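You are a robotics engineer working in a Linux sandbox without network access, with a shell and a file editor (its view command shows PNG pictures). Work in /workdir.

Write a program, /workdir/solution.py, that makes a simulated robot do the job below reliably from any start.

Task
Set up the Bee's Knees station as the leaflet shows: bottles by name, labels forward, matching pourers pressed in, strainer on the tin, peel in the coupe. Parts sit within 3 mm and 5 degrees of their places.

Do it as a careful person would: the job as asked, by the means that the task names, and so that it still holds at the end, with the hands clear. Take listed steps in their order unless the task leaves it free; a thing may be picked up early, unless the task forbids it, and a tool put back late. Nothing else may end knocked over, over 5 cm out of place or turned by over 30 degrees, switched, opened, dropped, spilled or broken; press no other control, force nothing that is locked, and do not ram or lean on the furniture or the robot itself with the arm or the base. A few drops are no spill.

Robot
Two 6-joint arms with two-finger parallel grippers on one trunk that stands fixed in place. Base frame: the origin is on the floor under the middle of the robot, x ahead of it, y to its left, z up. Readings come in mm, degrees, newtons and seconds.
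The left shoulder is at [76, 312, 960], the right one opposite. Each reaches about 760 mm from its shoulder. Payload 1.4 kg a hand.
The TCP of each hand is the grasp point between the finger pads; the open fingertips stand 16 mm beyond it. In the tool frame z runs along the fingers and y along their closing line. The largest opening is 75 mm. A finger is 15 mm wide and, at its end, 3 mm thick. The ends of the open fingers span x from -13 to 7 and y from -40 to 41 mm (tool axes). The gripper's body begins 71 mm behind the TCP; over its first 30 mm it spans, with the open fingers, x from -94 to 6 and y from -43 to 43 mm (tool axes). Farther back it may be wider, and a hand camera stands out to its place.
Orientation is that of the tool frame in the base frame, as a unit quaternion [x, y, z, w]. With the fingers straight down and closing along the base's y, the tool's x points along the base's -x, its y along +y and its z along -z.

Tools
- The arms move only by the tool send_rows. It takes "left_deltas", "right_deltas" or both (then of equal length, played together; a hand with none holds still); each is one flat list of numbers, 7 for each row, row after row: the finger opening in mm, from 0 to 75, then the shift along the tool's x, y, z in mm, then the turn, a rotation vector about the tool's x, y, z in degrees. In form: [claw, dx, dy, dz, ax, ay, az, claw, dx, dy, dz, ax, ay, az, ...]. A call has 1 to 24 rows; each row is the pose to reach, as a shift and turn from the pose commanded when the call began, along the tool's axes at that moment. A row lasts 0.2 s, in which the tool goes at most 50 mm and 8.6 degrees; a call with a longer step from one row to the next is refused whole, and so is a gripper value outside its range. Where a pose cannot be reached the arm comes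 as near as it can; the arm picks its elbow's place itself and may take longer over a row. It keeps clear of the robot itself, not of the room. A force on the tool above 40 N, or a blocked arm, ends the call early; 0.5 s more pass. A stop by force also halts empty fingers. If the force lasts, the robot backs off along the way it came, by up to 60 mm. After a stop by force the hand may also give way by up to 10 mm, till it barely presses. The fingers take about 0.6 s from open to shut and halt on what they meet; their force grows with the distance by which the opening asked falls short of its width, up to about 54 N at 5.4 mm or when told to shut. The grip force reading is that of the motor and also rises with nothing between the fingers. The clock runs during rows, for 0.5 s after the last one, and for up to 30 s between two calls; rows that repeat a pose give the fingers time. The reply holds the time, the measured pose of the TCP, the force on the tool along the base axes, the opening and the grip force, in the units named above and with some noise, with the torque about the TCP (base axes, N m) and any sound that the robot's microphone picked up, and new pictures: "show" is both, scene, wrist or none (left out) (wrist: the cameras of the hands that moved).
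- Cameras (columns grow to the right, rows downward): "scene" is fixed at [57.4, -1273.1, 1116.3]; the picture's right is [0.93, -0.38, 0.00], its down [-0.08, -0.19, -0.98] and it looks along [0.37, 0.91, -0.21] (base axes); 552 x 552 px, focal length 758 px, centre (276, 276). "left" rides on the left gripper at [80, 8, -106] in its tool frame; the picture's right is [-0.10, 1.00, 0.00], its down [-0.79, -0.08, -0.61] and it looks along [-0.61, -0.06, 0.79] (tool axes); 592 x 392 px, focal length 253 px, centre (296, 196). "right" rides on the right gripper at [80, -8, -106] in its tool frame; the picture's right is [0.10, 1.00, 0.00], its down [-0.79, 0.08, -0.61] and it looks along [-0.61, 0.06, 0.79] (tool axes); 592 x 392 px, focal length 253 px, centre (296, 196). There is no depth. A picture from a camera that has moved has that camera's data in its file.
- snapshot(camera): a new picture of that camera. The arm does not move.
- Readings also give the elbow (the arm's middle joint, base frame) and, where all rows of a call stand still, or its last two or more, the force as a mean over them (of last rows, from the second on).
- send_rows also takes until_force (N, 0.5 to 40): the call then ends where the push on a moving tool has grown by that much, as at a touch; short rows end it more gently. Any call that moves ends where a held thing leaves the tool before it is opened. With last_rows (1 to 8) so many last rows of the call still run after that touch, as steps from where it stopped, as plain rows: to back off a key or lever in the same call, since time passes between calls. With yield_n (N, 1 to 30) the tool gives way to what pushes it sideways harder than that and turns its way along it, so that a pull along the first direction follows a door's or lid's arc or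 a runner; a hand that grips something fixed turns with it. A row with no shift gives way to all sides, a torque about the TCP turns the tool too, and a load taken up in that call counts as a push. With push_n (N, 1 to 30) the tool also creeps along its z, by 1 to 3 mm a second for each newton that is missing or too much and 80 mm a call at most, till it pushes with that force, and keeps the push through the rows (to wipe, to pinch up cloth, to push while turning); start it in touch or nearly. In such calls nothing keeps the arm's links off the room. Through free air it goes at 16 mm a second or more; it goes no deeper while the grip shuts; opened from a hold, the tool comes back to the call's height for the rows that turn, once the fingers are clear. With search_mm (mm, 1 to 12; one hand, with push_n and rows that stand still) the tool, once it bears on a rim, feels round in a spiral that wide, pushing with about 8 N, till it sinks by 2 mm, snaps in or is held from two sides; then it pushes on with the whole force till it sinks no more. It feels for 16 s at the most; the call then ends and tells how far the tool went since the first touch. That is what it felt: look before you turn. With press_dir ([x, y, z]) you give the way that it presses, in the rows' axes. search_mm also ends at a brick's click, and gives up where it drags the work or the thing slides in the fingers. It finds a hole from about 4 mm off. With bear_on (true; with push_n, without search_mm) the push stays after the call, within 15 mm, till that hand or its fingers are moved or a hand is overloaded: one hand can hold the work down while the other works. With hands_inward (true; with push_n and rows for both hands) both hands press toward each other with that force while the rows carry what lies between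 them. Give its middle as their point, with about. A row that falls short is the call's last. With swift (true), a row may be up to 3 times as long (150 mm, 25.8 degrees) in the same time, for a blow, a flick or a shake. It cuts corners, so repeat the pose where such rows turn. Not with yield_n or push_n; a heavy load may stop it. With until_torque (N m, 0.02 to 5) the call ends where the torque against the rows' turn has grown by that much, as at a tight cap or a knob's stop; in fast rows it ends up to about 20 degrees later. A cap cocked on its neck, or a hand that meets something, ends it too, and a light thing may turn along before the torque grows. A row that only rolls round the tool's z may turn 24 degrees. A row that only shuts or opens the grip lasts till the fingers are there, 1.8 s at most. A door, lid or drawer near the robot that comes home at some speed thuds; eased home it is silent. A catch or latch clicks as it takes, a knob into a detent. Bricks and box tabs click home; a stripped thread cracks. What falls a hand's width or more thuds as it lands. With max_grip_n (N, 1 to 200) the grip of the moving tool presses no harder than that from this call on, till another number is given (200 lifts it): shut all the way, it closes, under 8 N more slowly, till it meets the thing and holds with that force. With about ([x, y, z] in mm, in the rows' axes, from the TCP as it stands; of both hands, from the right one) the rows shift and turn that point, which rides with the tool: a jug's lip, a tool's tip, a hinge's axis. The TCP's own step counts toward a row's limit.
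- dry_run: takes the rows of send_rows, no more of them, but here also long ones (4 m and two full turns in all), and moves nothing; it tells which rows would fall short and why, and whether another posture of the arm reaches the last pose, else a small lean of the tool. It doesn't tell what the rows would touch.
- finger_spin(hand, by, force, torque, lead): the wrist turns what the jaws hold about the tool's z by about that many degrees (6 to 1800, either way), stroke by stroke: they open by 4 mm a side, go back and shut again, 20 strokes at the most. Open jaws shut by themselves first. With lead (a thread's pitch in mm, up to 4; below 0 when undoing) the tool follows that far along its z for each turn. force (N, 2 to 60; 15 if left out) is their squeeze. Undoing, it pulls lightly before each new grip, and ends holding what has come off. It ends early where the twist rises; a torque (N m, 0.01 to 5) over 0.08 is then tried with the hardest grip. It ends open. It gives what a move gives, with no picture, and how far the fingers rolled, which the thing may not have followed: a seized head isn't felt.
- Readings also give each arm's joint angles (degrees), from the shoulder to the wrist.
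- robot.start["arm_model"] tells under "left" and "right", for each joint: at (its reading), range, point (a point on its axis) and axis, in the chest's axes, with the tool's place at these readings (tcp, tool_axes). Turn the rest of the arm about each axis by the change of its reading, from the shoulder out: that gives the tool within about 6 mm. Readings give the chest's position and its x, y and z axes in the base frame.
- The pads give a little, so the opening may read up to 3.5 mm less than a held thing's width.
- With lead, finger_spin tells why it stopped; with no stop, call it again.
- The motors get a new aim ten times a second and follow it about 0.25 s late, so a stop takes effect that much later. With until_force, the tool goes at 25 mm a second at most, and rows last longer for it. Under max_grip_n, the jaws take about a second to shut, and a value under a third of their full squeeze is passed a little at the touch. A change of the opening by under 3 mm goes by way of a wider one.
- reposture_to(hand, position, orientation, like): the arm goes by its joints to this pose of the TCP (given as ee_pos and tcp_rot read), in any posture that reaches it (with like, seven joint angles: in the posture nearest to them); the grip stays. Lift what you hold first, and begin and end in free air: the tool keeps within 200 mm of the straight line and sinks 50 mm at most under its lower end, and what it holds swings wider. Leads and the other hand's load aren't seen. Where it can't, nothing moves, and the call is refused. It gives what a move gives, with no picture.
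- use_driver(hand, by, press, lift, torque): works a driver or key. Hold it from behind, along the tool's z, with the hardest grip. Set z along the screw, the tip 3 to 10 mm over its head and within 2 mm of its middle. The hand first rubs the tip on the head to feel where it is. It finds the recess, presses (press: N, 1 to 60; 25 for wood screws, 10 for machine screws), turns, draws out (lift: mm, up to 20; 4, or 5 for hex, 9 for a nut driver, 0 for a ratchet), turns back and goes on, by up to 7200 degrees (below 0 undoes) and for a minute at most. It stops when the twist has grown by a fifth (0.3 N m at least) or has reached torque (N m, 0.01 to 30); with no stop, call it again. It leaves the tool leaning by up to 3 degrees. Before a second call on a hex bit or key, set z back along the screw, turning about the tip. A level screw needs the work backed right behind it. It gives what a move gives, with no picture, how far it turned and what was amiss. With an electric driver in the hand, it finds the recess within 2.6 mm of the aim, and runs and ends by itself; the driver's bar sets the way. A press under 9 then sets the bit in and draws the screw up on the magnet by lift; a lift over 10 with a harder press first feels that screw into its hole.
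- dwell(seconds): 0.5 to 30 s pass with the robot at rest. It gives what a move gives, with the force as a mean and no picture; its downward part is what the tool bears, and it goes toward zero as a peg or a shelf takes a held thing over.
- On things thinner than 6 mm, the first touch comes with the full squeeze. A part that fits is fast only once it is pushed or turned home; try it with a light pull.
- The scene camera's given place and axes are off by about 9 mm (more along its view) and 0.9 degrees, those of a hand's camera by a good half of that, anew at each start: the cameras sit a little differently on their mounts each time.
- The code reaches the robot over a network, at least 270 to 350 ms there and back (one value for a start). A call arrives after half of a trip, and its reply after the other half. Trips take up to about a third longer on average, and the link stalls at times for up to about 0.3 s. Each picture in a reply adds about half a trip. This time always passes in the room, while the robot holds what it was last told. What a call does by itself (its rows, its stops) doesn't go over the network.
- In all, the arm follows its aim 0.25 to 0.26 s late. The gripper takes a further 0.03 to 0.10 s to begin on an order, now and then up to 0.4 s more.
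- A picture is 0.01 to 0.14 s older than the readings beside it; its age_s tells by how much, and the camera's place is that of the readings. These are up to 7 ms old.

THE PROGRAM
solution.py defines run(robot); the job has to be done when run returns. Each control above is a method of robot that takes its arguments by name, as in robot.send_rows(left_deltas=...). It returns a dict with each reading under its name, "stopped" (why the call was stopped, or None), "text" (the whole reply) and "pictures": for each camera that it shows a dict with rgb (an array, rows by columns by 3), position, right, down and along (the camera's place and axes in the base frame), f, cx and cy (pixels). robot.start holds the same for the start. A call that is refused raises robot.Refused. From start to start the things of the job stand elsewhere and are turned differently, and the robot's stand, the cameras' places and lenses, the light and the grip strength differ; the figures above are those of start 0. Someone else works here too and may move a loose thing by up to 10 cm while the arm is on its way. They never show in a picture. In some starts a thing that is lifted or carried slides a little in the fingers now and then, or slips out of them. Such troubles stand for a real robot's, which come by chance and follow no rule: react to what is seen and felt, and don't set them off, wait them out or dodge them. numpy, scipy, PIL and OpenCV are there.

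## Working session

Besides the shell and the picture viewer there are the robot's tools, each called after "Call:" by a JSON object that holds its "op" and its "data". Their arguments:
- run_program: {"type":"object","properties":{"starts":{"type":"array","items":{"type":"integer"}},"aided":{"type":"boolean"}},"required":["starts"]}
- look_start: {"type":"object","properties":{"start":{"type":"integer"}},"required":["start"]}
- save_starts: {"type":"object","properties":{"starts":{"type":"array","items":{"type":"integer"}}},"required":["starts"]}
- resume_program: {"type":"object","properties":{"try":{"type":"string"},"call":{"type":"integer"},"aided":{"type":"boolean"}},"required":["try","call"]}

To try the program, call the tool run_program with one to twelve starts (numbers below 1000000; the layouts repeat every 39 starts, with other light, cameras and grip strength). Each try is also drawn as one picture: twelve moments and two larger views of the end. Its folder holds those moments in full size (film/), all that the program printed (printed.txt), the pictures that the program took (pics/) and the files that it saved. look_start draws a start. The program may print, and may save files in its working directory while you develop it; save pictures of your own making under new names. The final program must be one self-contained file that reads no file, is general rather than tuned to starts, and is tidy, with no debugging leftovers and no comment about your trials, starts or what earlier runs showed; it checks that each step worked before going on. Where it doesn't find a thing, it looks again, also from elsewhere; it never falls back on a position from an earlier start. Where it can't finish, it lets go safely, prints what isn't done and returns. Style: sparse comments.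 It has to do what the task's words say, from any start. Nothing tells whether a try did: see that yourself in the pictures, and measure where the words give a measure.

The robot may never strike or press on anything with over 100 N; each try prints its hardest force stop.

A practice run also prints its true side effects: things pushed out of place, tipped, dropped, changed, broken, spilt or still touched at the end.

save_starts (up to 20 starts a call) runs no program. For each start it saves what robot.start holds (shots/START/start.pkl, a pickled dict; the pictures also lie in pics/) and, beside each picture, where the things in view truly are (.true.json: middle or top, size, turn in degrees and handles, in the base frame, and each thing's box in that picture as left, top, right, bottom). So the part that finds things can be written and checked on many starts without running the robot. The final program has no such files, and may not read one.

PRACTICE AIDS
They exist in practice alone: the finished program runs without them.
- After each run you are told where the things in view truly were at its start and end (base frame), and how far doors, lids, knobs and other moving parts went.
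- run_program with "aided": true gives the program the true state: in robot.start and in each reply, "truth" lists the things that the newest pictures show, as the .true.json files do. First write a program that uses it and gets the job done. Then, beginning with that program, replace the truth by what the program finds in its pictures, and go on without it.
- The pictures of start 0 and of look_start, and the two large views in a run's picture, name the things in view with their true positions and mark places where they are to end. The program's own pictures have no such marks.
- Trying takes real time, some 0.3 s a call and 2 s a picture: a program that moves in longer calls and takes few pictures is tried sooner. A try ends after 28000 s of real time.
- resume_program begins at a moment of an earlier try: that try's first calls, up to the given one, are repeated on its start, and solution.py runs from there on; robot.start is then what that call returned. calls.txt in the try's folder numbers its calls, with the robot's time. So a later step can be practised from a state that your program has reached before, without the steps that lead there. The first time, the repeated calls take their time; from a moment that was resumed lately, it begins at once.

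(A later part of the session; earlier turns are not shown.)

```bash
cd /workdir; cat src/shapes.py; cat tools/cal0.py; cat tools/kinfit.py; cat tools/boardfit.py
```

```text
from geo import *
# ---------------------------------------------------------------- shapes

ANY, LIGHTER = np.zeros(3), np.ones(3) / 3


def edge_rows(points, normals, contrast=ANY, weight=1.0):
    """Edge points: place, normal of the sight plane, colour change along it (zero for any), weight."""
    n = len(points)
    return np.c_[points, unit(normals), np.broadcast_to(contrast, (n, 3)), np.broadcast_to(weight, n)]


def crease(curve, eye, contrast=ANY, weight=1.0, facing=(-2, 2), radius=0.0):
    """Edges of a curve where it faces the eye that much; with a radius, one side of a tube around it."""
    P, along, out = curve
    ray = unit(eye - P)
    m = unit(np.cross(along, ray))
    m *= np.where((m * out).sum(1) < 0, -1.0, 1.0)[:, None]
    face = (ray * out).sum(1)
    return edge_rows(P + np.reshape(radius, (-1, 1)) * m, m, contrast, weight)[(face > facing[0]) & (face < facing[1])]


def tube(curve, eye, radius, weight=1.0):
    return np.vstack([crease(curve, eye, ANY, weight, radius=s * radius) for s in (1, -1)])


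def squircle(angle, p):
    """Support distance and point, at a normal's angle, of a unit section that is round for p = 2, square for 1."""
    u = np.stack([np.cos(angle), np.sin(angle)], -1)
    p = np.broadcast_to(p, np.shape(angle))[..., None]
    s = (np.abs(u) ** p).sum(-1, keepdims=True) ** (1 / p)
    return s[..., 0], np.sign(u) * (np.abs(u) / s) ** (p - 1)


def ring(r, z, n=32, centre=(0, 0), p=2.0, inward=False):
    a = (np.arange(n) + 0.5) * 2 * np.pi / n
    u = np.c_[np.cos(a), np.sin(a), np.zeros(n)]
    out = unit(np.sign(u) * np.abs(u) ** (1 / (p - 1)))
    P = np.c_[r * squircle(bearing(out) * RAD, p)[1] + centre, np.full(n, z)]
    return P, np.cross(UP, out), -out if inward else out


def strokes(corners, normal=UP, step=8.0, closed=True):
    """Points along a polygon that runs counterclockwise about the normal."""
    corners, parts = np.array(corners, float), []
    for a, b in zip(corners, np.roll(corners, -1, 0) if closed else corners[1:]):
        n = max(2, round(norm(b - a) / step))
        parts.append(np.c_[a + np.outer((np.arange(n) + 0.7) / (n + 0.4), b - a), np.tile(unit(b - a), (n, 1))])
    parts = np.vstack(parts)
    return parts[:, :3], parts[:, 3:], np.cross(parts[:, 3:], normal)


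def oblong(x, y, a, b, z, step=8.0, inward=False):
    return strokes([(x - a, y - b, z), (x + a, y - b, z), (x + a, y + b, z), (x - a, y + b, z)],
                   -UP if inward else UP, step)


def contour(profile, heights, eye, contrast=ANY, weight=1.0):
    """Silhouette of a turned profile of rows (r, z) or (r, z, p)."""
    profile, z = np.array(profile, float), np.tile(heights, 2).astype(float)
    side = np.repeat([1.0, -1.0], len(heights))

    def section(angle, at):
        r = np.interp(at, profile[:, 1], profile[:, 0])
        s, xy = squircle(angle, np.interp(at, profile[:, 1], profile[:, 2]) if profile.shape[1] > 2 else 2.0)
        return r * s, r[:, None] * xy

    toward = bearing(eye) * RAD
    angle = toward + side * np.pi / 2
    for _ in range(3 if profile.shape[1] > 2 else 1):
        high, low = section(angle, z + 1)[0], section(angle, z - 1)[0]
        slope = (high - low) / 2
        cos = ((high + low) / 2 + slope * (eye[2] - z)) / max(norm(eye[:2]), 1e-3)
        angle = toward + side * np.arccos(np.clip(cos, -1, 1))
    rows = edge_rows(np.c_[section(angle, z)[1], z], np.c_[np.cos(angle), np.sin(angle), -slope], contrast, weight)
    return rows[np.abs(cos) < 0.9]


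def box_gap(p, centre, half):
    d = np.abs(p - centre) - half
    return norm(np.maximum(d, 0)) + np.minimum(d.max(-1), 0)


class Turned:
    """Signed distance to an outline of rows (r, z) that is turned about z."""

    def __init__(self, outline):
        inside = np.zeros((800, 300), np.uint8)
        cv2.fillPoly(inside, [np.int32(np.round((np.array(outline)[:, :2] + (0, 100)) * 2))], 1)
        self.table = (cv2.distanceTransform(1 - inside, cv2.DIST_L2, 0)
                      - cv2.distanceTransform(inside, cv2.DIST_L2, 0)) / 2

    def __call__(self, p):
        r, z = np.hypot(p[..., 0], p[..., 1]) * 2 + 0.5, p[..., 2] * 2 + 200.5
        return self.table[np.clip(z, 0, 799).astype(int), np.minimum(r, 299).astype(int)]


def hollow(profile, wall, floor):
    return [(0, 0)] + profile + [(r - wall, z) for r, z in profile[::-1] if z > floor] + [(0, floor)]


class Shape:
    """A rigid part; its origin is the middle of its foot. It gives edges(eye) and gap(points)."""
    bounds = ((0, 0, 0), (0, 0, 0))
    round = False
    glass = False

    def __init__(self):
        low, high = np.array(self.bounds, float)
        self.middle, self.half = (low + high) / 2, (high - low) / 2
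        self.skin_points = None

    def skin(self):
        """Points all over the surface."""
        if self.skin_points is None:
            p = np.stack(grid(*[np.arange(a, b + 0.1, 1.5) for a, b in zip(*self.bounds)]), 1)
            p = p[np.abs(self.gap(p)) < 1.0]
            p = p[np.argsort(-norm(p - self.middle))]
            self.skin_points = p[np.unique(np.floor(p / 13), axis=0, return_index=True)[1]]
        return self.skin_points


class Board(Shape):
    bounds = ((-150, -100, 0), (150, 100, 24))
    TOP, FLOOR, BACK, FRONT, PLATES = 24.0, 10.0, 56.0, -50.0, 12.0
    COLUMNS, RADII = (-95.0, 0.0, 95.0), (30.1, 21.3, 35.3)
    INKS = ((0.6, -0.6, 0.0), (-0.3, -0.4, 0.5), (-0.6, 0.0, 0.4))

    def __init__(self):
        super().__init__()
        top = oblong(0, 0, 150, 100, self.TOP, 12)
        self.curves = [(top, LIGHTER, 1.0, (-2, 0)), (top, -LIGHTER, 1.0, (0.15, 2)),
                       (oblong(0, 0, 150, 100, 0, 12), LIGHTER, 0.7, (0.15, 2))]
        for z, contrast, weight in ((self.TOP, -LIGHTER, 1.0), (self.FLOOR, LIGHTER, 0.4)):
            walls = [oblong(x, self.BACK, 27.5, 27.5, z, 9, True) for x in self.COLUMNS]
            walls += [ring(r, z, 24, (x, self.FRONT), inward=True) for x, r in zip(self.COLUMNS, self.RADII)]
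            self.curves.append(([np.vstack(w) for w in zip(*walls)], contrast, weight, (0.3, 2)))
        self.curves += [(oblong(x, self.PLATES, 34.2, 8.9, self.TOP, 10), ink, 0.6, (-2, 2))
                        for x, ink in zip(self.COLUMNS, self.INKS)]

    def edges(self, eye):
        return np.vstack([crease(curve, eye, *rest) for curve, *rest in self.curves])

    def gap(self, p):
        i = np.clip(np.round(p[..., 0] / 95) + 1, 0, 2).astype(int)
        x = p[..., 0] - np.take(self.COLUMNS, i)
        pocket = np.minimum(np.maximum(np.abs(x), np.abs(p[..., 1] - self.BACK)) - 27.5,
                            np.hypot(x, p[..., 1] - self.FRONT) - np.take(self.RADII, i))
        return np.maximum(box_gap(p, self.middle, self.half), -np.maximum(pocket, self.FLOOR - p[..., 2]))


class Holder(Shape):
    bounds = ((-25, -95, 0), (25, 95, 24))
    HOLES, SEAT = (-70.0, 0.0, 70.0), 6.0

    def edges(self, eye):
        return np.vstack([crease(oblong(0, 0, 25, 95, 24), eye, LIGHTER, facing=(-2, 0)),
                          crease(oblong(0, 0, 25, 95, 0), eye, LIGHTER, facing=(0, 2))])

    def gap(self, p):
        hole = np.hypot(p[..., 0], wrap(p[..., 1], 70.0)) - 10.5
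        return np.maximum(box_gap(p, self.middle, self.half), -hole)


class Leaflet(Shape):
    bounds = ((-210, -97, 0), (210, 97, 266))
    FACE = pose([0, -96, 3], rot("x", 62))

    def edges(self, eye):
        def on_face(corners, **how):
            return strokes(apply(self.FACE, corners), self.FACE[:3, 2], 14, **how)
        sides = [on_face(c, closed=False) for c in ([(210, 0, 0), (210, 297, 0), (-210, 297, 0), (-210, 0, 0)],
                                                    [(-210, 0, 0), (210, 0, 0)])]
        return np.vstack([crease(sides[0], eye), crease(sides[1], eye, -LIGHTER)])

    def gap(self, p):
        face = apply(inv(self.FACE), p)[..., 2]
        back = (p[..., 1] - 97 + 0.19 * p[..., 2]) * 0.98
        return np.maximum(box_gap(p, self.middle, self.half), np.maximum(face, back))


class Bottle(Shape):
    bounds = ((-27, -27, 0), (27, 27, 170))
    glass = True
    HEIGHT, FACE = 170.0, 26.4
    LABEL = (17.0, 30.0, 55.5, 74.0)
    PROFILE = [(26.0, 0, 1.25), (26.0, 85, 1.25), (24.8, 97, 1.33), (21.0, 112, 1.55), (16.5, 125, 1.85),
               (13.8, 136, 2.0), (12.8, 146, 2.0), (12.8, 163, 2.0), (14.0, 166, 2.0), (14.0, 170, 2.0)]
    LIQUID = (24.0, 80.0)
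    LIP = (11.8, 168.0, 2.2)
    turned = Turned([(0, 0, 0)] + PROFILE + [(0, 170, 0)])

    def __init__(self, ink):
        super().__init__()
        self.ink = np.array(ink)
        self.labelled = False

    def edges(self, eye):
        rows = [contour(self.PROFILE, np.arange(8, 84, 5), eye),
                contour(self.PROFILE, np.arange(90, 162, 6), eye, weight=0.6),
                tube(ring(*self.LIP[:2], 20), eye, self.LIP[2], 0.8),
                crease(ring(*self.LIQUID, 32, p=1.25), eye, weight=0.4),
                crease(ring(25.0, 0.7, 32, p=1.25), eye, weight=0.4, facing=(0.1, 2))]
        if self.labelled and unit(eye - (0, -self.FACE, 52))[1] < -0.25:
            a, low, mid, high = self.LABEL
            y, out = -self.FACE, (0, -1, 0)
            frame = strokes([(-a, y, low), (a, y, low), (a, y, high), (-a, y, high)], out, 4)
            band = strokes([(-a, y, mid), (a, y, mid)], out, 4, False)
            rows += [crease(frame, eye, weight=2.0), crease(band, eye, self.ink, 2.0)]
        return np.vstack(rows)

    def gap(self, p):
        x, y = np.abs(p[..., 0]) + 1e-6, np.abs(p[..., 1])
        n = np.interp(p[..., 2], (85, 130), (5, 2))
        return self.turned(np.stack([(x ** n + y ** n) ** (1 / n), 0 * x, p[..., 2]], -1))


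class Pourer(Shape):
    bounds = ((-18, -15, 0), (15, 15, 83))
    PLUG = 18.0
    PROFILE = [(8.0, 0), (9.6, 17.9), (15.0, 18), (15.0, 30), (10.0, 34)]
    SPOUT = np.array([(0, 34, 4.6), (0, 44, 4.5), (-1.0, 52, 4.3), (-3.6, 62, 3.9), (-8.0, 72, 3.4), (-14.0, 81.5, 2.9)])
    turned = Turned([(0, 0)] + PROFILE + [(0, 34)])

    def spout(self, z):
        x, height, r = self.SPOUT.T
        return np.stack([np.interp(z, height, x), 0 * z, z], -1), np.interp(z, height, r)

    def edges(self, eye):
        z = np.arange(38, 81, 2.5)
        P, r = self.spout(z)
        along = unit(self.spout(z + 1)[0] - self.spout(z - 1)[0])
        across = np.tile(norm(np.cross(along, unit(eye - P))) > 0.3, 2)
        low, high = self.PROFILE[2:4]
        return np.vstack([tube((P, along, np.cross(along, eye - P)), eye, r)[across],
                          contour(self.PROFILE, [3, 6, 9, 12, 15], eye, LIGHTER, 0.6),
                          contour(self.PROFILE, np.arange(20, 29, 2), eye, weight=1.5),
                          crease(ring(*low, 28), eye, facing=(-2 if eye[2] < 10 else 0.05, 2)),
                          crease(ring(*high, 28), eye, facing=(-2, 0)),
                          crease(ring(*high, 28), eye, weight=0.4, facing=(0, 2)),
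                          crease(ring(*self.PROFILE[0], 12), eye, weight=0.6, facing=(0.2, 2))])

    def gap(self, p):
        centre, r = self.spout(np.clip(p[..., 2], 34, 81))
        return np.minimum(self.turned(p), norm(p - centre) - r)


class Tin(Shape):
    bounds = ((-38, -38, 0), (38, 38, 120))
    round = True
    PROFILE = [(28.0, 0), (37.0, 120)]
    RIM = (36.8, 119.0, 1.0)
    gap = Turned([(0, 0)] + PROFILE + [(36, 120), (27, 2), (0, 2)])

    def edges(self, eye):
        return np.vstack([contour(self.PROFILE, np.arange(5, 116, 6), eye), tube(ring(*self.RIM[:2]), eye, self.RIM[2], 0.7),
                          crease(ring(*self.PROFILE[0]), eye, facing=(0.15, 2))])


class Jigger(Shape):
    bounds = ((-24, -24, 0), (24, 24, 93))
    round = True
    PROFILE = [(20.0, 0), (9.0, 35), (9.0, 42), (23.0, 92)]
    RIM = (22.7, 91.8, 0.8)
    gap = Turned([(0, 0)] + PROFILE + [(22, 92), (8, 44), (0, 44)])

    def edges(self, eye):
        return np.vstack([contour(self.PROFILE, np.r_[3:33:4, 46:90:4], eye), tube(ring(*self.RIM[:2], 24), eye, self.RIM[2], 0.7),
                          crease(ring(*self.PROFILE[0], 24), eye, facing=(-0.1, 2))])


class Coupe(Shape):
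    bounds = ((-45, -45, 0), (45, 45, 118))
    round = glass = True
    PROFILE = [(34.0, 0), (34.0, 2), (10.0, 7), (5.0, 15), (5.0, 56), (8.0, 62), (20.0, 70), (32.0, 80),
               (40.0, 92), (44.0, 105), (44.5, 118)]
    RIM = (43.2, 117.0, 1.3)
    FLOOR = 68.0
    gap = Turned(hollow(PROFILE, 3, FLOOR))

    def edges(self, eye):
        return np.vstack([tube(ring(*self.RIM[:2], 40), eye, self.RIM[2]),
                          contour(self.PROFILE, np.r_[18:56:5, 72:114:4], eye, weight=0.5),
                          crease(ring(self.PROFILE[0][0], 1.0), eye, weight=0.5)])


class Strainer(Shape):
    bounds = ((-36, -47, 0), (110, 47, 12))
    DISC, TOP = 34.0, 11.5
    HANDLE = [(36, -8), (100, -9), (108, -5), (108, 5), (100, 9), (36, 8)]
    EAR = (120.0, 36.0, 50.0, 6.0)

    def edges(self, eye):
        disc = ring(self.DISC, self.TOP, 48)
        turn, near, far, half = self.EAR
        a = np.abs(bearing(disc[0]))
        ear = np.array([(near, -half, self.TOP), (far, -half, self.TOP), (far, half, self.TOP), (near, half, self.TOP)])
        curves = [[c[(a > 18) & (np.abs(a - turn) > 14)] for c in disc],
                  strokes([(x, y, self.TOP) for x, y in self.HANDLE], step=5, closed=False)]
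        curves += [strokes(ear @ rot("z", s * turn).T, step=4, closed=False) for s in (1, -1)]
        return np.vstack([crease(c, eye) for c in curves])

    def gap(self, p):
        ear = np.stack([p[..., 0], np.abs(p[..., 1]), p[..., 2]], -1) @ rot("z", self.EAR[0])
        disc = box_gap(np.stack([np.hypot(p[..., 0], p[..., 1]), p[..., 2]], -1), (0, 5.7), (self.DISC, 5.7))
        return np.minimum(disc, np.minimum(box_gap(p, (70, 0, 10.6), (40, 9, 1)), box_gap(ear, (40, 0, 10.6), (10, 6, 1))))


class Dish(Shape):
    bounds = ((-32, -32, 0), (32, 32, 8))
    round = True
    RIM, FLOOR = (31.7, 7.5), 3.5
    gap = Turned([(0, 0), (24, 0), (32, 6), (32, 8), (22, FLOOR), (0, FLOOR)])

    def edges(self, eye):
        return crease(ring(*self.RIM, 40), eye, (0, -0.3, -0.7))


class Peel(Shape):
    """A strip wound about x."""
    bounds = ((-16, -8, 0), (16, 8, 16))
    WIND = (8.0, 12.0, 3.5, 270.0, 0.0)

    def edges(self, eye):
        r, reach, half, sweep, phase = self.WIND
        u = np.linspace(-0.97, 0.97, 36)
        a = (sweep * u + phase) * RAD
        along = unit(np.c_[np.full(len(u), reach / (sweep * RAD)), r * np.cos(a), -r * np.sin(a)])
        P = np.c_[reach * u, r * np.sin(a), 8 + r * np.cos(a)]
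        outside = (np.c_[0 * a, np.sin(a), np.cos(a)] * unit(eye - P)).sum(1)
        sides = [np.tile((s, 0.0, 0.0), (len(u), 1)) for s in (1, -1)]
        return np.vstack([crease((P + half * out, along, out), eye, (-0.35, -0.25, 0.6), np.where(outside > 0, 1.0, 0.4))
                          for out in sides])

    def gap(self, p):
        return box_gap(np.stack([p[..., 0], np.hypot(p[..., 1], p[..., 2] - 8)], -1), (0, 7.7), (15.5, 0.3))
# quick offline calibration of the exploration logs
import sys,pickle
sys.path.insert(0,'/workdir/tools')
import boardfit as bf
from geo import *
MEAN=np.r_[[0]*6,0,.3,0,1.2,0,0, 0,.05,.08,.5,.6,0, .4, 6,0,-1.5,0,-1.1,0]
SIG=np.r_[3.5,3.5,4.5,.35,.35,.35,.6,.6,.8,1.2,1.6,2,1e-3,.04,.1,.25,.5,1e-3,.5,6,3,2.5,.25,.3,.1]
def tool(h,q,x):
    t=gravity_torque(h,q,0); qq=q+x[6:12]+x[12:18]*t; qq[3]+=x[18]*np.tanh(t[3]/.03)
    b=pose(shoulder(h)); return nudge(b,x[19:25])@inv(b)@links(h,qq)[-1]
for s in (5,36):
    L=pickle.load(open(f'runs/006_start{s}/log.pkl','rb'))
    t=[t for t in L[0][1]['truth'] if t['name']=='station board'][0]
    B=pose(t['centre'][:2]+[764],rot('z',t['yaw']));P,N,K=bf.board_edges(bf.G0)
    out=[dict(i=i,r=r) for i,(t,r) in enumerate(L)]
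    for h in SIDE:
        G=[]
        M=inv(bf.meas(L[0][1],h))@bf.campose(L[0][1]['pictures'][h])
        for t,r in L[1:]:
            if h in r['pictures']:
                try: C,ok,uv,n,e=bf.fit(r['pictures'][h],h,B)
                except Exception: continue
                if ok.sum()>70 and np.median(abs(e))<.2: G.append((ik(h,bf.meas(r,h))[0],ok,uv,n))
        def res(x): return np.r_[np.concatenate([((bf.proj(apply(inv(tool(h,q,x)@M@bf.step(x))@B,P[ok]))-uv[ok])*n[ok]).sum(1) for q,ok,uv,n in G])/2,(x-MEAN)/SIG]
        x=MEAN.copy()
        for it in range(8):
            r=res(x);J=np.array([(res(x+np.eye(25)[i]*1e-4)-r)*1e4 for i in range(25)]).T
            w=(1+(r/(10/2**it+.2))**2)**-.5;w[-25:]=1
            x-=np.linalg.lstsq(J*w[:,None],r*w,rcond=None)[0]
        print(s,h,len(G),np.median(abs(r))*2,x.round(1).tolist())
        for o in out:
            o[h]=tool(h,ik(h,bf.meas(o['r'],h))[0],x);o[h+'cam']=o[h]@M@bf.step(x)
    pickle.dump(out,open(f'v/cal{s}.pkl','wb'))
from boardfit import *
F=pickle.load(open('v/fits.pkl','rb'))
F=[f for f in F if f['ok'].sum()>100 and np.median(abs(f['e']))<.22]
print(len(F))
P,N,K=board_edges(G0)
AX=[2,1,1,1,0,2]
def torque(h,q):
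    Ts=fk(h,q); ms=[(1,1.5,[0,0,132]),(2,1.0,[122,0,50]),(3,.45,[20,0,-50]),(4,.35,[0,0,0]),(5,.7,[-10,0,-30])]
    t=np.zeros(6)
    for k,m,c in ms:
        p=apply(Ts[k],c)
        for j in range(k+1): t[j]+=Ts[j][:3,AX[j]]@np.cross((p-Ts[j][:3,3])/1000,[0,0,-9.81*m])
    return t
for f in F:
    f['tq']=torque(f['h'],f['q']); f['dir']=np.sign(ik(f['h'],f['cmd'])[0]-ik(f['h'],f['prev'])[0]); f['M']=inv(f['tcp'])@f['Tn']
    ok=f['ok']; w=1/np.sqrt(1+(f['e']/.4)**2)
    g=lambda x:((proj(apply(step(x)@f['C'],P[ok]))-f['uv'][ok])*f['n'][ok]).sum(1)*w
    J=np.array([(g(np.eye(6)[i]*1e-4)-g(np.zeros(6)))*1e4 for i in range(6)]).T
    f['L']=np.linalg.cholesky(J.T@J/len(J)).T
def model(x,f,opt):
    q=f['q']+x[6:12]
    if 'c' in opt: q=q+x[12:18]*f['tq']
    if 'b' in opt: q=q+x[18:24]*f['dir']
    if 's' in opt: q=q+x[24:30]*np.tanh(f['tq']/.03)
    if 'g' in opt: q=q+x[30:36]*(f['q']-[0,20,90,60,0,0])/57.3
    T=fk(f['h'],q)[-1]@f['M']@step(x[:6])
    if 'B' in opt:
        b=pose([60,300*SIDE[f['h']],960]);T=b@step(x[36:42])@inv(b)@T
    return inv(T)@f['B']@pose([x[42],x[43],0],rot('z',x[44]))
sig=np.r_[[4]*3,[.5]*3,[3]*6,[1]*24,[3]*3,[1]*3,.3,.3,.3]
import sys
for opt in sys.argv[1:]:
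  print('==',opt)
  for s in (0,4,8,25):
    for h in SIDE:
        G=[f for f in F if f['s']==s and f['h']==h]
        def res(x):
            o=[]
            for f in G:
                D=model(x,f,opt)@inv(f['C']);o.append(f['L']@np.r_[D[:3,3],logrot(D[:3,:3])])
            return np.r_[np.ravel(o)/.05,x/sig]
        x=np.zeros(45)
        for it in range(3):
            r=res(x);J=np.array([(res(x+np.eye(45)[i]*1e-4)-r)*1e4 for i in range(45)]).T
            d=np.zeros(45);w=np.ones(len(r))
            for k in range(5):
                d=-np.linalg.lstsq(J*w[:,None],r*w,rcond=None)[0];w=(1+(r+J@d)**2)**-.25;w[-45:]=1
            x+=d
        e=np.linalg.norm(res(x)[:-45].reshape(-1,6)*.05,axis=1)
        np.set_printoptions(suppress=True,linewidth=200)
        print(s,h[0],len(G),'px %.2f max %.2f'%(np.median(e),e.max()),'m',x[:6].round(1),'o',x[6:12].round(1),*[k+str(x[i:i+6].round(2)) for k,i in zip('cbsgB',range(12,42,6)) if k in opt])
import sys,pickle
sys.path.insert(0,'/workdir/src'); sys.path.insert(0,'/workdir/tools')
from kin import *
from scipy.optimize import least_squares
from scipy import ndimage as ndi
def campose(p):
    U,_,V=np.linalg.svd(np.c_[p['right'],p['down'],p['along']]); return pose(p['position'],U@V)
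def meas(r,h): return pose(r[h+'_ee_pos'],Rot.from_quat(r[h+'_tcp_rot']).as_matrix())
def step(x): return pose(x[:3],rotvec(x[3:6]))
def proj(c,K=(252.7,296,196,0)):
    x=c[...,:2]/np.maximum(c[...,2:],1e-3)
    x=x*(1+K[3]*(x*x).sum(-1,keepdims=True))
    return x*K[0]+[K[1]-0.5,K[2]-0.5]
def sample(img,uv):
    uv=uv.astype(np.float32); return cv2.remap(img,uv[...,0],uv[...,1],cv2.INTER_LINEAR,borderMode=cv2.BORDER_REPLICATE)
G0=dict(px=95,py=56,ps=27.5,ry=-50,r0=30.1,r1=21.3,r2=35.3,d=14,d0=14,d1=14,d2=14,ly=12,lw=34.2,lh=8.9,rx0=-95,rx2=95)
def board_edges(g):
    P,N,K=[],[],[]
    def rect(cx,cy,a,b,z,kind,n1,n2,sg=1):
        for nx,ny in ((1,0),(-1,0),(0,1),(0,-1)):
            for t in np.linspace(-.85,.85,n2 if nx else n1):
                P.append((cx+(nx*a if nx else t*a),cy+(ny*b if ny else t*b),z));N.append((sg*nx,sg*ny,0));K.append(kind)
    def circ(cx,cy,r,z,kind):
        for a in np.arange(24)*np.pi/12:
            P.append((cx+r*np.cos(a),cy+r*np.sin(a),z));N.append((-np.cos(a),-np.sin(a),0));K.append(kind)
    rect(0,0,150,100,0,0,24,16);rect(0,0,150,100,-24,1,24,16)
    for i in (-1,0,1):
        rect(i*g['px'],g['py'],g['ps'],g['ps'],0,2,6,6,-1);rect(i*g['px'],g['py'],g['ps'],g['ps'],-g['d'],3,6,6,-1)
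        rect(i*g['px'],g['ly'],g['lw'],g['lh'],0,5+i,6,2)
        x=(g['rx0'],0,g['rx2'])[i+1]
        circ(x,g['ry'],g['r%d'%(i+1)],0,2);circ(x,g['ry'],g['r%d'%(i+1)],-g['d%d'%(i+1)],3)
    return np.array(P),np.array(N,float),np.array(K)
def fingermask(h):
    m=np.zeros((392,592),np.uint8)
    pts=np.int32([(215,130),(250,130),(245,280),(345,280),(345,140),(385,140),(540,310),(520,392),(30,392),(25,300)])
    cv2.fillPoly(m,[pts],1)
    return m if h=='right' else m[:,::-1].copy()
def find(img,C,P,N,K,rad,mask,KK=(252.7,296,196,0)):
    eye=inv(C)[:3,3]; d=eye-P; face=(d*N).sum(1)/np.linalg.norm(d,axis=1)
    col=np.ones((len(P),3))/3
    ok=np.ones(len(P),bool)
    col[(K==0)&(face>0)]*=-1; ok[(K==0)&(face>0)&(face<0.15)]=False
    ok[(K==1)&(face<0.15)]=False
    col[K==2]*=-1; ok[((K==2)|(K==3))&(face<0.3)]=False
    col[K==4]=[.6,-.6,0]; col[K==5]=[-.3,-.4,.5]; col[K==6]=[-.6,0,.4]
    if rad>4: ok[K==3]=False
    uv=proj(apply(C,P),KK); t=proj(apply(C,P+np.cross([0,0,1],N)*.5),KK)-uv; t/=np.linalg.norm(t,axis=1)[:,None]
    n=np.c_[t[:,1],-t[:,0]]; n*=np.sign(((proj(apply(C,P+N*.5),KK)-uv)*n).sum(1))[:,None]
    ok&=(uv[:,0]>4)&(uv[:,0]<587)&(uv[:,1]>4)&(uv[:,1]<387)&(apply(C,P)[:,2]>30)
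    ok&=sample(mask,uv[None])[0]==0
    s=np.arange(-rad-1,rad+1.01,.5)
    pr=sum(sample(img,uv[:,None]+s[None,:,None]*n[:,None]+k*t[:,None]) for k in (-1.5,0,1.5))/3
    v=(pr*col[:,None]).sum(2); g=ndi.gaussian_filter1d(v,1.4,axis=1,order=1)*2
    g2=g*np.exp(-.5*(s/rad)**2); g2[:,:2]=g2[:,-2:]=-9
    pk=(g>=np.roll(g,1,1))&(g>=np.roll(g,-1,1))
    i=np.where(pk,g2,-9).argmax(1).clip(1,len(s)-2); a=np.arange(len(P))
    g0,g1,g3=g[a,i-1],g[a,i],g[a,i+1]
    off=s[i]+.25*(g0-g3)/np.minimum(g0-2*g1+g3,-1e-6)
    ok&=(g1>3)&pk[a,i]
    return ok,uv+off[:,None]*n,n
def fit(p,h,B):
    img=p['rgb'].astype(np.float32); C=inv(campose(p))@B; mask=fingermask(h)
    xs,ys=np.meshgrid(np.arange(-220,221,2.),np.arange(-120,141,2.))
    top=sample(cv2.GaussianBlur(img,(0,0),1),proj(apply(C,np.dstack([xs,ys,0*xs]))))
    r,g,b=np.log(top+10).transpose(2,0,1)
    fs=[(g-r>0.15),(g-b>0.45)&(r-g<0.25),(r-g>0.35)&(r-b>.45)]
    fs=[cv2.blur(f.astype(np.float32),(33,9)) for f in fs]
    best=(-1,)
    for sc in (.85,.92,1,1.08,1.16):
        for a in range(-9,10,3):
            dx,dy=int(round(47.5*sc*np.cos(np.radians(a)))),int(round(47.5*sc*np.sin(np.radians(a))))
            S=np.sqrt(fs[1])+np.sqrt(np.roll(fs[0],(dy,dx),(0,1)))+np.sqrt(np.roll(fs[2],(-dy,-dx),(0,1)))
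            i=np.unravel_index(S.argmax(),S.shape)
            if S[i]>best[0]: best=(S[i],xs[i],ys[i],dx*2,dy*2)
    _,x,y,dx,dy=best
    uv0=proj(apply(C,[(x+k*dx,y+k*dy,0) for k in (-1,0,1)]))
    sig=np.array([8,8,8,3,3,3.])
    x=least_squares(lambda x:np.r_[(proj(apply(step(x)@C,[(k*95,14,0) for k in (-1,0,1)]))-uv0).ravel()/3,x/sig],np.zeros(6)).x
    P,N,K=board_edges(G0)
    for rad in (14,10,6,4,2.5,2):
        ok,uv,n=find(img,step(x)@C,P,N,K,rad,mask)
        res=least_squares(lambda x:np.r_[((proj(apply(step(x)@C,P[ok]))-uv[ok])*n[ok]).sum(1),x/sig*.3],x,loss='cauchy',f_scale=rad/5);x=res.x
    return step(x)@C,ok,uv,n,res.fun[:-6]
if __name__=='__main__':
    from mont import mont
    out=[];ims=[]
    for s in (0,4,8,25):
        L=pickle.load(open(f'runs/005_start{s}/log.pkl','rb'))
        t=[t for t in L[0][1]['truth'] if t['name']=='station board'][0]
        B=pose(t['centre'][:2]+[764],rot('z',t['yaw']))
        for h in SIDE:
            rs=[(t,r) for t,r in L[1:] if t[0]==h and h in r['pictures']]
            for k,(t,r) in enumerate(rs):
                if k<4: continue
                p=r['pictures'][h]; C,ok,uv,n,e=fit(p,h,B)
                Tt=B@inv(C); Tn=campose(p); q,_=ik(h,meas(r,h))
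                out.append(dict(s=s,h=h,C=C,ok=ok,uv=uv,n=n,e=e,B=B,Tn=Tn,q=q,tcp=meas(r,h),cmd=t[1],prev=rs[k-1][0][1]))
                if s==4: print(s,h,q.round(0),ok.sum(),np.median(abs(e)).round(2),(Tt[:3,3]-Tn[:3,3]).round(1),logrot(Tt[:3,:3]@Tn[:3,:3].T).round(1))
                if k==8:
                    im=p['rgb'][:,:,::-1].copy()
                    for u,ee in zip(uv[ok],e): cv2.circle(im,tuple(np.int32(u+.5)),1,(0,255,0) if abs(ee)<.5 else (0,0,255),-1)
                    ims.append(im)
    pickle.dump(out,open('v/fits.pkl','wb'));cv2.imwrite('v/a.png',mont(ims[:6],3))
```

View /workdir/start0/pics/000_scene.png

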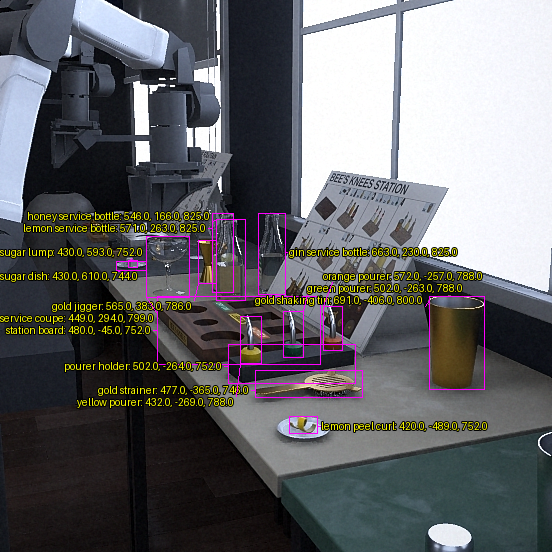

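```bash
cd /workdir; cat src/explore4.py; cat tools/rect.py tools/pm.py tools/mont.py; cat shots/0/pics/*scene*.true.json | head -c 3500; ls runs runs/006_start5 v
```

```text
def run(robot):
    np.set_printoptions(suppress=True,linewidth=200,precision=1)
    st=robot.start;h='right'
    def meas(r): return pose(r[h+'_ee_pos'],Rot.from_quat(r[h+'_tcp_rot']).as_matrix())
    T0=pose([570,-470,930],aim(-10,30))
    r=robot.reposture_to(hand=h,position=list(T0[:3,3]),orientation=list(Rot.from_matrix(T0[:3,:3]).as_quat()))
    cmd=[T0];out=open('o.txt','w')
    def rep(tag,r): print(tag,r['clock'],'cmd',cmd[0][:3,3]-T0[:3,3],'at',offset(T0,meas(r)),'F',r[h+'_wrist_force'],r['stopped'] or '',file=out)
    rep('rep',r)
    def go(d,n=1,hold=0,claw=0,**kw):
        T=pose(d)@T0;D=inv(cmd[0])@T;rows=[]
        for i in list(range(1,n+1))+[n]*hold: rows+=[claw]+list(D[:3,3]*i/n)+[0,0,0]
        r=robot.send_rows(right_deltas=[float(x) for x in rows],**kw);cmd[0]=T;rep('go',r);return r
    for k in range(2): rep('dwell',robot.dwell(seconds=2))
    for ax in range(3):
        for v in (1,2,3,4,6,5,4,3,2,1,0): go(np.eye(3)[ax]*v)
    go([0,0,-150],8)
    for k in range(2): rep('dwell',robot.dwell(seconds=2))
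    for z in range(-162,-200,-4):
        r=go([0,0,z])
        if r[h+'_wrist_force'][2]>25 or r['stopped']: break
    rep('dwell',robot.dwell(seconds=2))
    go([0,0,-160],3)
    r=go([0,0,-160],1,8,push_n=8,press_dir=list(T0[:3,:3].T@-UP));print({k:v for k,v in r.items() if k not in st},file=out)
    go([0,0,-160],1)
    go([0,0,-140],1)
import sys,pickle
sys.path.insert(0,'/workdir/tools')
import boardfit as bf
from geo import *
def rect(rgb,cam,o,ex,ey,xr,yr,k=4,gam=.7,g=10):
    xs,ys=np.meshgrid(np.arange(xr[0],xr[1],1/k),np.arange(yr[1],yr[0],-1/k))
    uv=bf.proj(apply(inv(cam),o+xs[...,None]*ex+ys[...,None]*ey)).astype(np.float32)
    im=cv2.remap(rgb[:,:,::-1].copy(),uv[...,0],uv[...,1],cv2.INTER_CUBIC);im=(255*(im/255.)**gam).astype(np.uint8)
    for x in range(xr[0],xr[1],g):
        for y in range(yr[0],yr[1],g):
            p=(int((x-xr[0])*k),int((yr[1]-y)*k));cv2.circle(im,p,2 if x%50==0 and y%50==0 else 1,(0,0,255) if x==0 or y==0 else (0,255,0),-1)
    return im
def side(o,h,c,xr,yr,k=4,**kw):
    cam=o[h+'cam'];c=np.array(c,float);d=unit(np.r_[(c-cam[:3,3])[:2],0])
    return rect(o['r']['pictures'][h]['rgb'],cam,c,np.cross(d,UP),UP,xr,yr,k,**kw)
def row(ims):
    H=max(i.shape[0] for i in ims);return np.hstack([cv2.copyMakeBorder(i,H-i.shape[0],0,0,4,0) for i in ims])
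# usage: pm.py out ncols scale rot file...
import sys,cv2,numpy as np
sys.path.insert(0,'/workdir/tools')
from mont import mont
out,n,sc,rt=sys.argv[1],int(sys.argv[2]),float(sys.argv[3]),int(sys.argv[4])
ims=[]
for f in sys.argv[5:]:
    im=cv2.imread(f)
    if rt: im=im[::-1,::-1].copy()
    im=cv2.resize(im,None,fx=sc,fy=sc,interpolation=cv2.INTER_CUBIC if sc>1 else cv2.INTER_AREA)
    cv2.putText(im,f.split('/')[-1][:-4],(5,15),0,0.5,(0,255,0),1)
    ims.append(im)
H=max(i.shape[0] for i in ims);W=max(i.shape[1] for i in ims)
ims=[cv2.copyMakeBorder(i,0,H-i.shape[0],0,W-i.shape[1],0) for i in ims]
cv2.imwrite(out,mont(ims,n))
import pickle,sys,numpy as np,cv2
def mont(ims,n):
    while len(ims)%n: ims.append(np.zeros_like(ims[0]))
    return np.vstack([np.hstack(ims[i:i+n]) for i in range(0,len(ims),n)])
if __name__=='__main__':
    cam=sys.argv[1]; ims=[]
    for s in sys.argv[3:]:
        d=pickle.load(open(f'shots/{s}/start.pkl','rb'))
        im=d['pictures'][cam]['rgb'][:,:,::-1].copy()
        cv2.putText(im,s,(5,20),0,0.7,(0,255,0),2)
        ims.append(im)
    cv2.imwrite(sys.argv[2],mont(ims,3))
{"time_s": 0.0, "things": [{"name": "station board", "centre": [480.0, -45.0, 752.0], "size": [300.0, 200.0, 24.0], "yaw": -90.0, "tilt": 0, "foot_top_z": [740.0, 764.0], "box": [157, 296, 320, 364]}, {"name": "gin service bottle", "centre": [663.0, 230.0, 825.0], "size": [53.0, 53.0, 170.0], "yaw": -99.0, "tilt": 0, "foot_top_z": [740.0, 910.0], "box": [258, 213, 285, 294]}, {"name": "lemon service bottle", "centre": [571.0, 263.0, 825.0], "size": [53.0, 53.0, 170.0], "yaw": 102.0, "tilt": 0, "foot_top_z": [740.0, 910.0], "box": [212, 213, 233, 292]}, {"name": "honey service bottle", "centre": [546.0, 166.0, 825.0], "size": [53.0, 53.0, 170.0], "yaw": 88.0, "tilt":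 0, "foot_top_z": [740.0, 910.0], "box": [216, 219, 245, 300]}, {"name": "gold shaking tin", "centre": [691.0, -406.0, 800.0], "size": [76.0, 74.0, 120.0], "yaw": -167.0, "tilt": 0, "foot_top_z": [740.0, 860.0], "box": [429, 296, 484, 389]}, {"name": "gold strainer", "centre": [477.0, -365.0, 746.0], "size": [145.0, 93.0, 12.0], "yaw": -180.0, "tilt": 0, "foot_top_z": [740.0, 752.0], "box": [255, 370, 362, 397]}, {"name": "gold jigger", "centre": [565.0, 383.0, 786.0], "size": [47.0, 47.0, 93.0], "yaw": 145.0, "tilt": 0, "foot_top_z": [740.0, 833.0], "box": [198, 240, 216, 283]}, {"name": "service coupe", "centre": [449.0, 294.0, 799.0], "size": [89.0, 87.0, 118.0], "yaw": 175.0, "tilt": 0, "foot_top_z": [740.0, 858.0], "box": [146, 236, 189, 297]}, {"name": "lemon peel curl", "centre": [420.0, -489.0, 752.0], "size": [31.0, 16.0, 16.0], "yaw": -67.0, "tilt": 176, "foot_top_z": [743.0, 761.0], "box": [289, 416, 317, 433]}, {"name": "green pourer", "centre": [502.0, -263.0, 788.0], "size": [32.0, 30.0, 83.0], "yaw": -85.0, "tilt": 0, "foot_top_z": [746.0, 829.0], "box": [283, 311, 303, 357]}, {"name": "yellow pourer", "centre": [432.0, -269.0, 788.0], "size": [32.0, 30.0, 83.0], "yaw": -85.0, "tilt": 0, "foot_top_z": [746.0, 829.0], "box": [240, 316, 261, 363]}, {"name": "orange pourer", "centre": [572.0, -257.0, 788.0], "size": [32.0, 30.0, 83.0], "yaw": -85.0, "tilt": 0, "foot_top_z": [746.0, 829.0], "box": [323, 306, 342, 350]}, {"name": "pourer holder", "centre": [502.0, -264.0, 752.0], "size": [50.0, 190.0, 24.0], "yaw": -85.0, "tilt": 0, "foot_top_z": [740.0, 764.0], "box": [228, 344, 355, 383]}, {"name": "sugar lump", "centre": [430.0, 593.0, 752.0], "size": [16.0, 16.0, 16.0], "yaw": -75.0, "tilt": 0, "foot_top_z": [744.0, 760.0], "box": [128, 260, 137, 267]}, {"name":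 "sugar lump", "centre": [430.0, 627.0, 752.0], "size": [16.0, 16.0, 16.0], "yaw": -105.0, "tilt": 0, "foot_top_z": [744.0, 760.0]}, {"name": "sugar dish", "centre": [430.0, 610.0, 744.0], "size": [76.0, 74.0, 8.0], "yaw": -90.0, "tilt": 0, "foot_top_z": [740.0, 748.0], "box": [116, 261, 146, 270]}]}runs:
002_start1
004_start26
005_start0
005_start25
005_start4
005_start8
006_start36
006_start5
007_start0

runs/006_start5:
calls.txt
film
film.png
log.pkl
pics
printed.txt
solution.py

v:
a.png
b.png
cal36.pkl
cal5.pkl
fits.pkl
o1
o2
```

```bash
cd /workdir; ls runs/006_start5/pics | grep png | tr '\n' ' '; cat src/explore3.py; python tools/pm.py v/a.png 3 1 0 $(ls runs/006_start5/pics/*left.png | sed -n '8,19p')
```

```text
000_left.png 000_right.png 000_scene.png 007_left.png 010_left.png 012_left.png 017_left.png 020_left.png 027_left.png 029_left.png 030_left.png 032_left.png 035_left.png 036_left.png 038_left.png 039_left.png 041_left.png 044_left.png 047_left.png 048_left.png 051_left.png 053_left.png 055_left.png 058_left.png 060_left.png 063_left.png 066_left.png 068_left.png 073_left.png 075_left.png 077_left.png 078_left.png 081_left.png 083_left.png 088_right.png 089_right.png 091_right.png 092_right.png 093_right.png 095_right.png 097_right.png 100_right.png 101_right.png 102_right.png 105_right.png 107_right.png 110_right.png 112_right.png 114_right.png 116_right.png import pickle, sys, os, time
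def run(robot):
    log=[]; st=robot.start; t0=time.time()
    tr={t['name']:t for t in st['truth']}
    b=np.array(tr['station board']['centre'])
    rng=np.random.default_rng(int(b[0]*7+abs(b[1])))
    def meas(r,h): return pose(r[h+'_ee_pos'],Rot.from_quat(r[h+'_tcp_rot']).as_matrix())
    cmd={h:meas(st,h) for h in SIDE}
    mount={}
    for h in SIDE:
        p=st['pictures'][h]; mount[h]=inv(cmd[h])@pose(p['position'],np.c_[p['right'],p['down'],p['along']])
    def go(h,T,show='wrist',claw=75):
        q1,m=ik(h,T); q0,_=ik(h,cmd[h])
        n=2
        while True:
            Ts=[fk(h,q0+(q1-q0)*i/n)[-1] for i in range(n+1)]
            if all(np.linalg.norm(a[:3,3]-c[:3,3])<40 and np.linalg.norm(logrot(a[:3,:3].T@c[:3,:3]))<7 for a,c in zip(Ts,Ts[1:])): break
            n+=1
        Ts=Ts[1:]+[T,T]
        while Ts:
            part,Ts=Ts[:20],Ts[20:]
            rows=[]
            for P in part:
                D=inv(cmd[h])@P; rows+=[claw]+list(D[:3,3])+list(logrot(D[:3,:3]))
            kw={h+'_deltas':[float(x) for x in rows]}
            if show and not Ts: kw['show']=show
            r=robot.send_rows(**kw); cmd[h]=part[-1]
            if r['stopped']: print('STOP',r['stopped'])
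        log.append(((h,T),r)); return r
    log.append(('start',st))
    park={h:pose([250,SIDE[h]*430,1020],aim(SIDE[h]*20,15)) for h in SIDE}
    for h in SIDE: go(h,park[h],None)

    def ok(h,T):
        m=ik(h,T)[1]
        if m<1: print('skip',h,T[:3,3],m)
        return m>=1
    go('right',pose([440,-60,1120],aim(60,90)),None)
    for T,c in ((pose([440,60,1080],aim(60,90)),0),(pose([450,60,1110],aim(60,90,90)),75),(pose([450,60,1110],aim(60,90,90)),0),(pose([450,60,1110],aim(60,90,-90)),75),(pose([520,130,1080],aim(60,90)),75)):
        if ok('right',T):
            go('right',T,None,c); go('left',pose([320,120,1160],aim(-30,72)),claw=75)
    go('left',park['left'],None); go('right',pose([440,-60,1120],aim(60,90)),None);go('right',park['right'],None)
    obst=[(np.array(t['centre'][:2]),max(t['size'][:2])/2,t['foot_top_z'][1]) for t in st['truth'] if 'leaflet' not in t['name']]
    body=np.array([[x,y,z] for x,ys,z in ((-94,(-45,0,45),-71),(-45,(-65,65),-65),(0,(-65,0,65),-65),(0,(-40,40),16),(0,(-45,45),-20),(-30,(-45,45),-20),(100,(-25,25),-100),(75,(-25,25),-80),(-90,(-40,40),-200),(0,(-40,40),-200)) for y in ys],float)
    def free(T):
        pts=apply(T,body)
        if pts[:,2].min()<775: return False
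        if ((pts[:,0]>b[0]+100+(pts[:,2]-740)*.4)&(abs(pts[:,1]-b[1])<250)).any(): return False
        return not any(((np.linalg.norm(pts[:,:2]-c,axis=1)<r+30)&(pts[:,2]<z+25)).any() for c,r,z in obst)
    def line(h,A,B):
        q0,q1=ik(h,A)[0],ik(h,B)[0]
        return all(free(fk(h,q0+(q1-q0)*u)[-1]) for u in np.linspace(0,1,30))
    for h,names in (('left',['station board','gin service bottle','lemon service bottle','honey service bottle','gold jigger','service coupe']),('right',['station board','yellow pourer','green pourer','gold strainer','gold shaking tin','lemon peel curl'])):
        for n in names:
            k=0;c0=np.array(tr[n]['centre'])
            for it in range(6000):
                if k>=(10 if 'board' in n else 6): break
                far=rng.uniform(*((200,330) if 'board' in n else (170,230) if 'bottle' in n else (110,150+it/100)))
                R=aim(rng.uniform(-120,120),rng.uniform(-10,30) if k%3==0 else rng.uniform(65-it/200,85),rng.uniform(-20,20))
                d=np.array([rng.uniform(-.5,.5),rng.uniform(-.5,-.3),1]);d*=far/np.linalg.norm(d)
                T=pose(c0-R@apply(mount[h],d),R)
                if ik(h,T)[1]<3 or not free(T) or T[0,3]<260: continue
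                if not line(h,cmd[h],T):
                    U=pose([330,SIDE[h]*300,1080],aim(0,45))
                    if not(line(h,cmd[h],U) and line(h,U,T)): continue
                    go(h,U,None)
                go(h,T); log[-1][1]['target']=n; k+=1
            print(n,k)
        T=cmd[h].copy();T[2,3]+=100
        if ok(h,T): go(h,T,None)
        if line(h,cmd[h],park[h]): go(h,park[h],None)
    pickle.dump(log,open('log.pkl','wb'))
```

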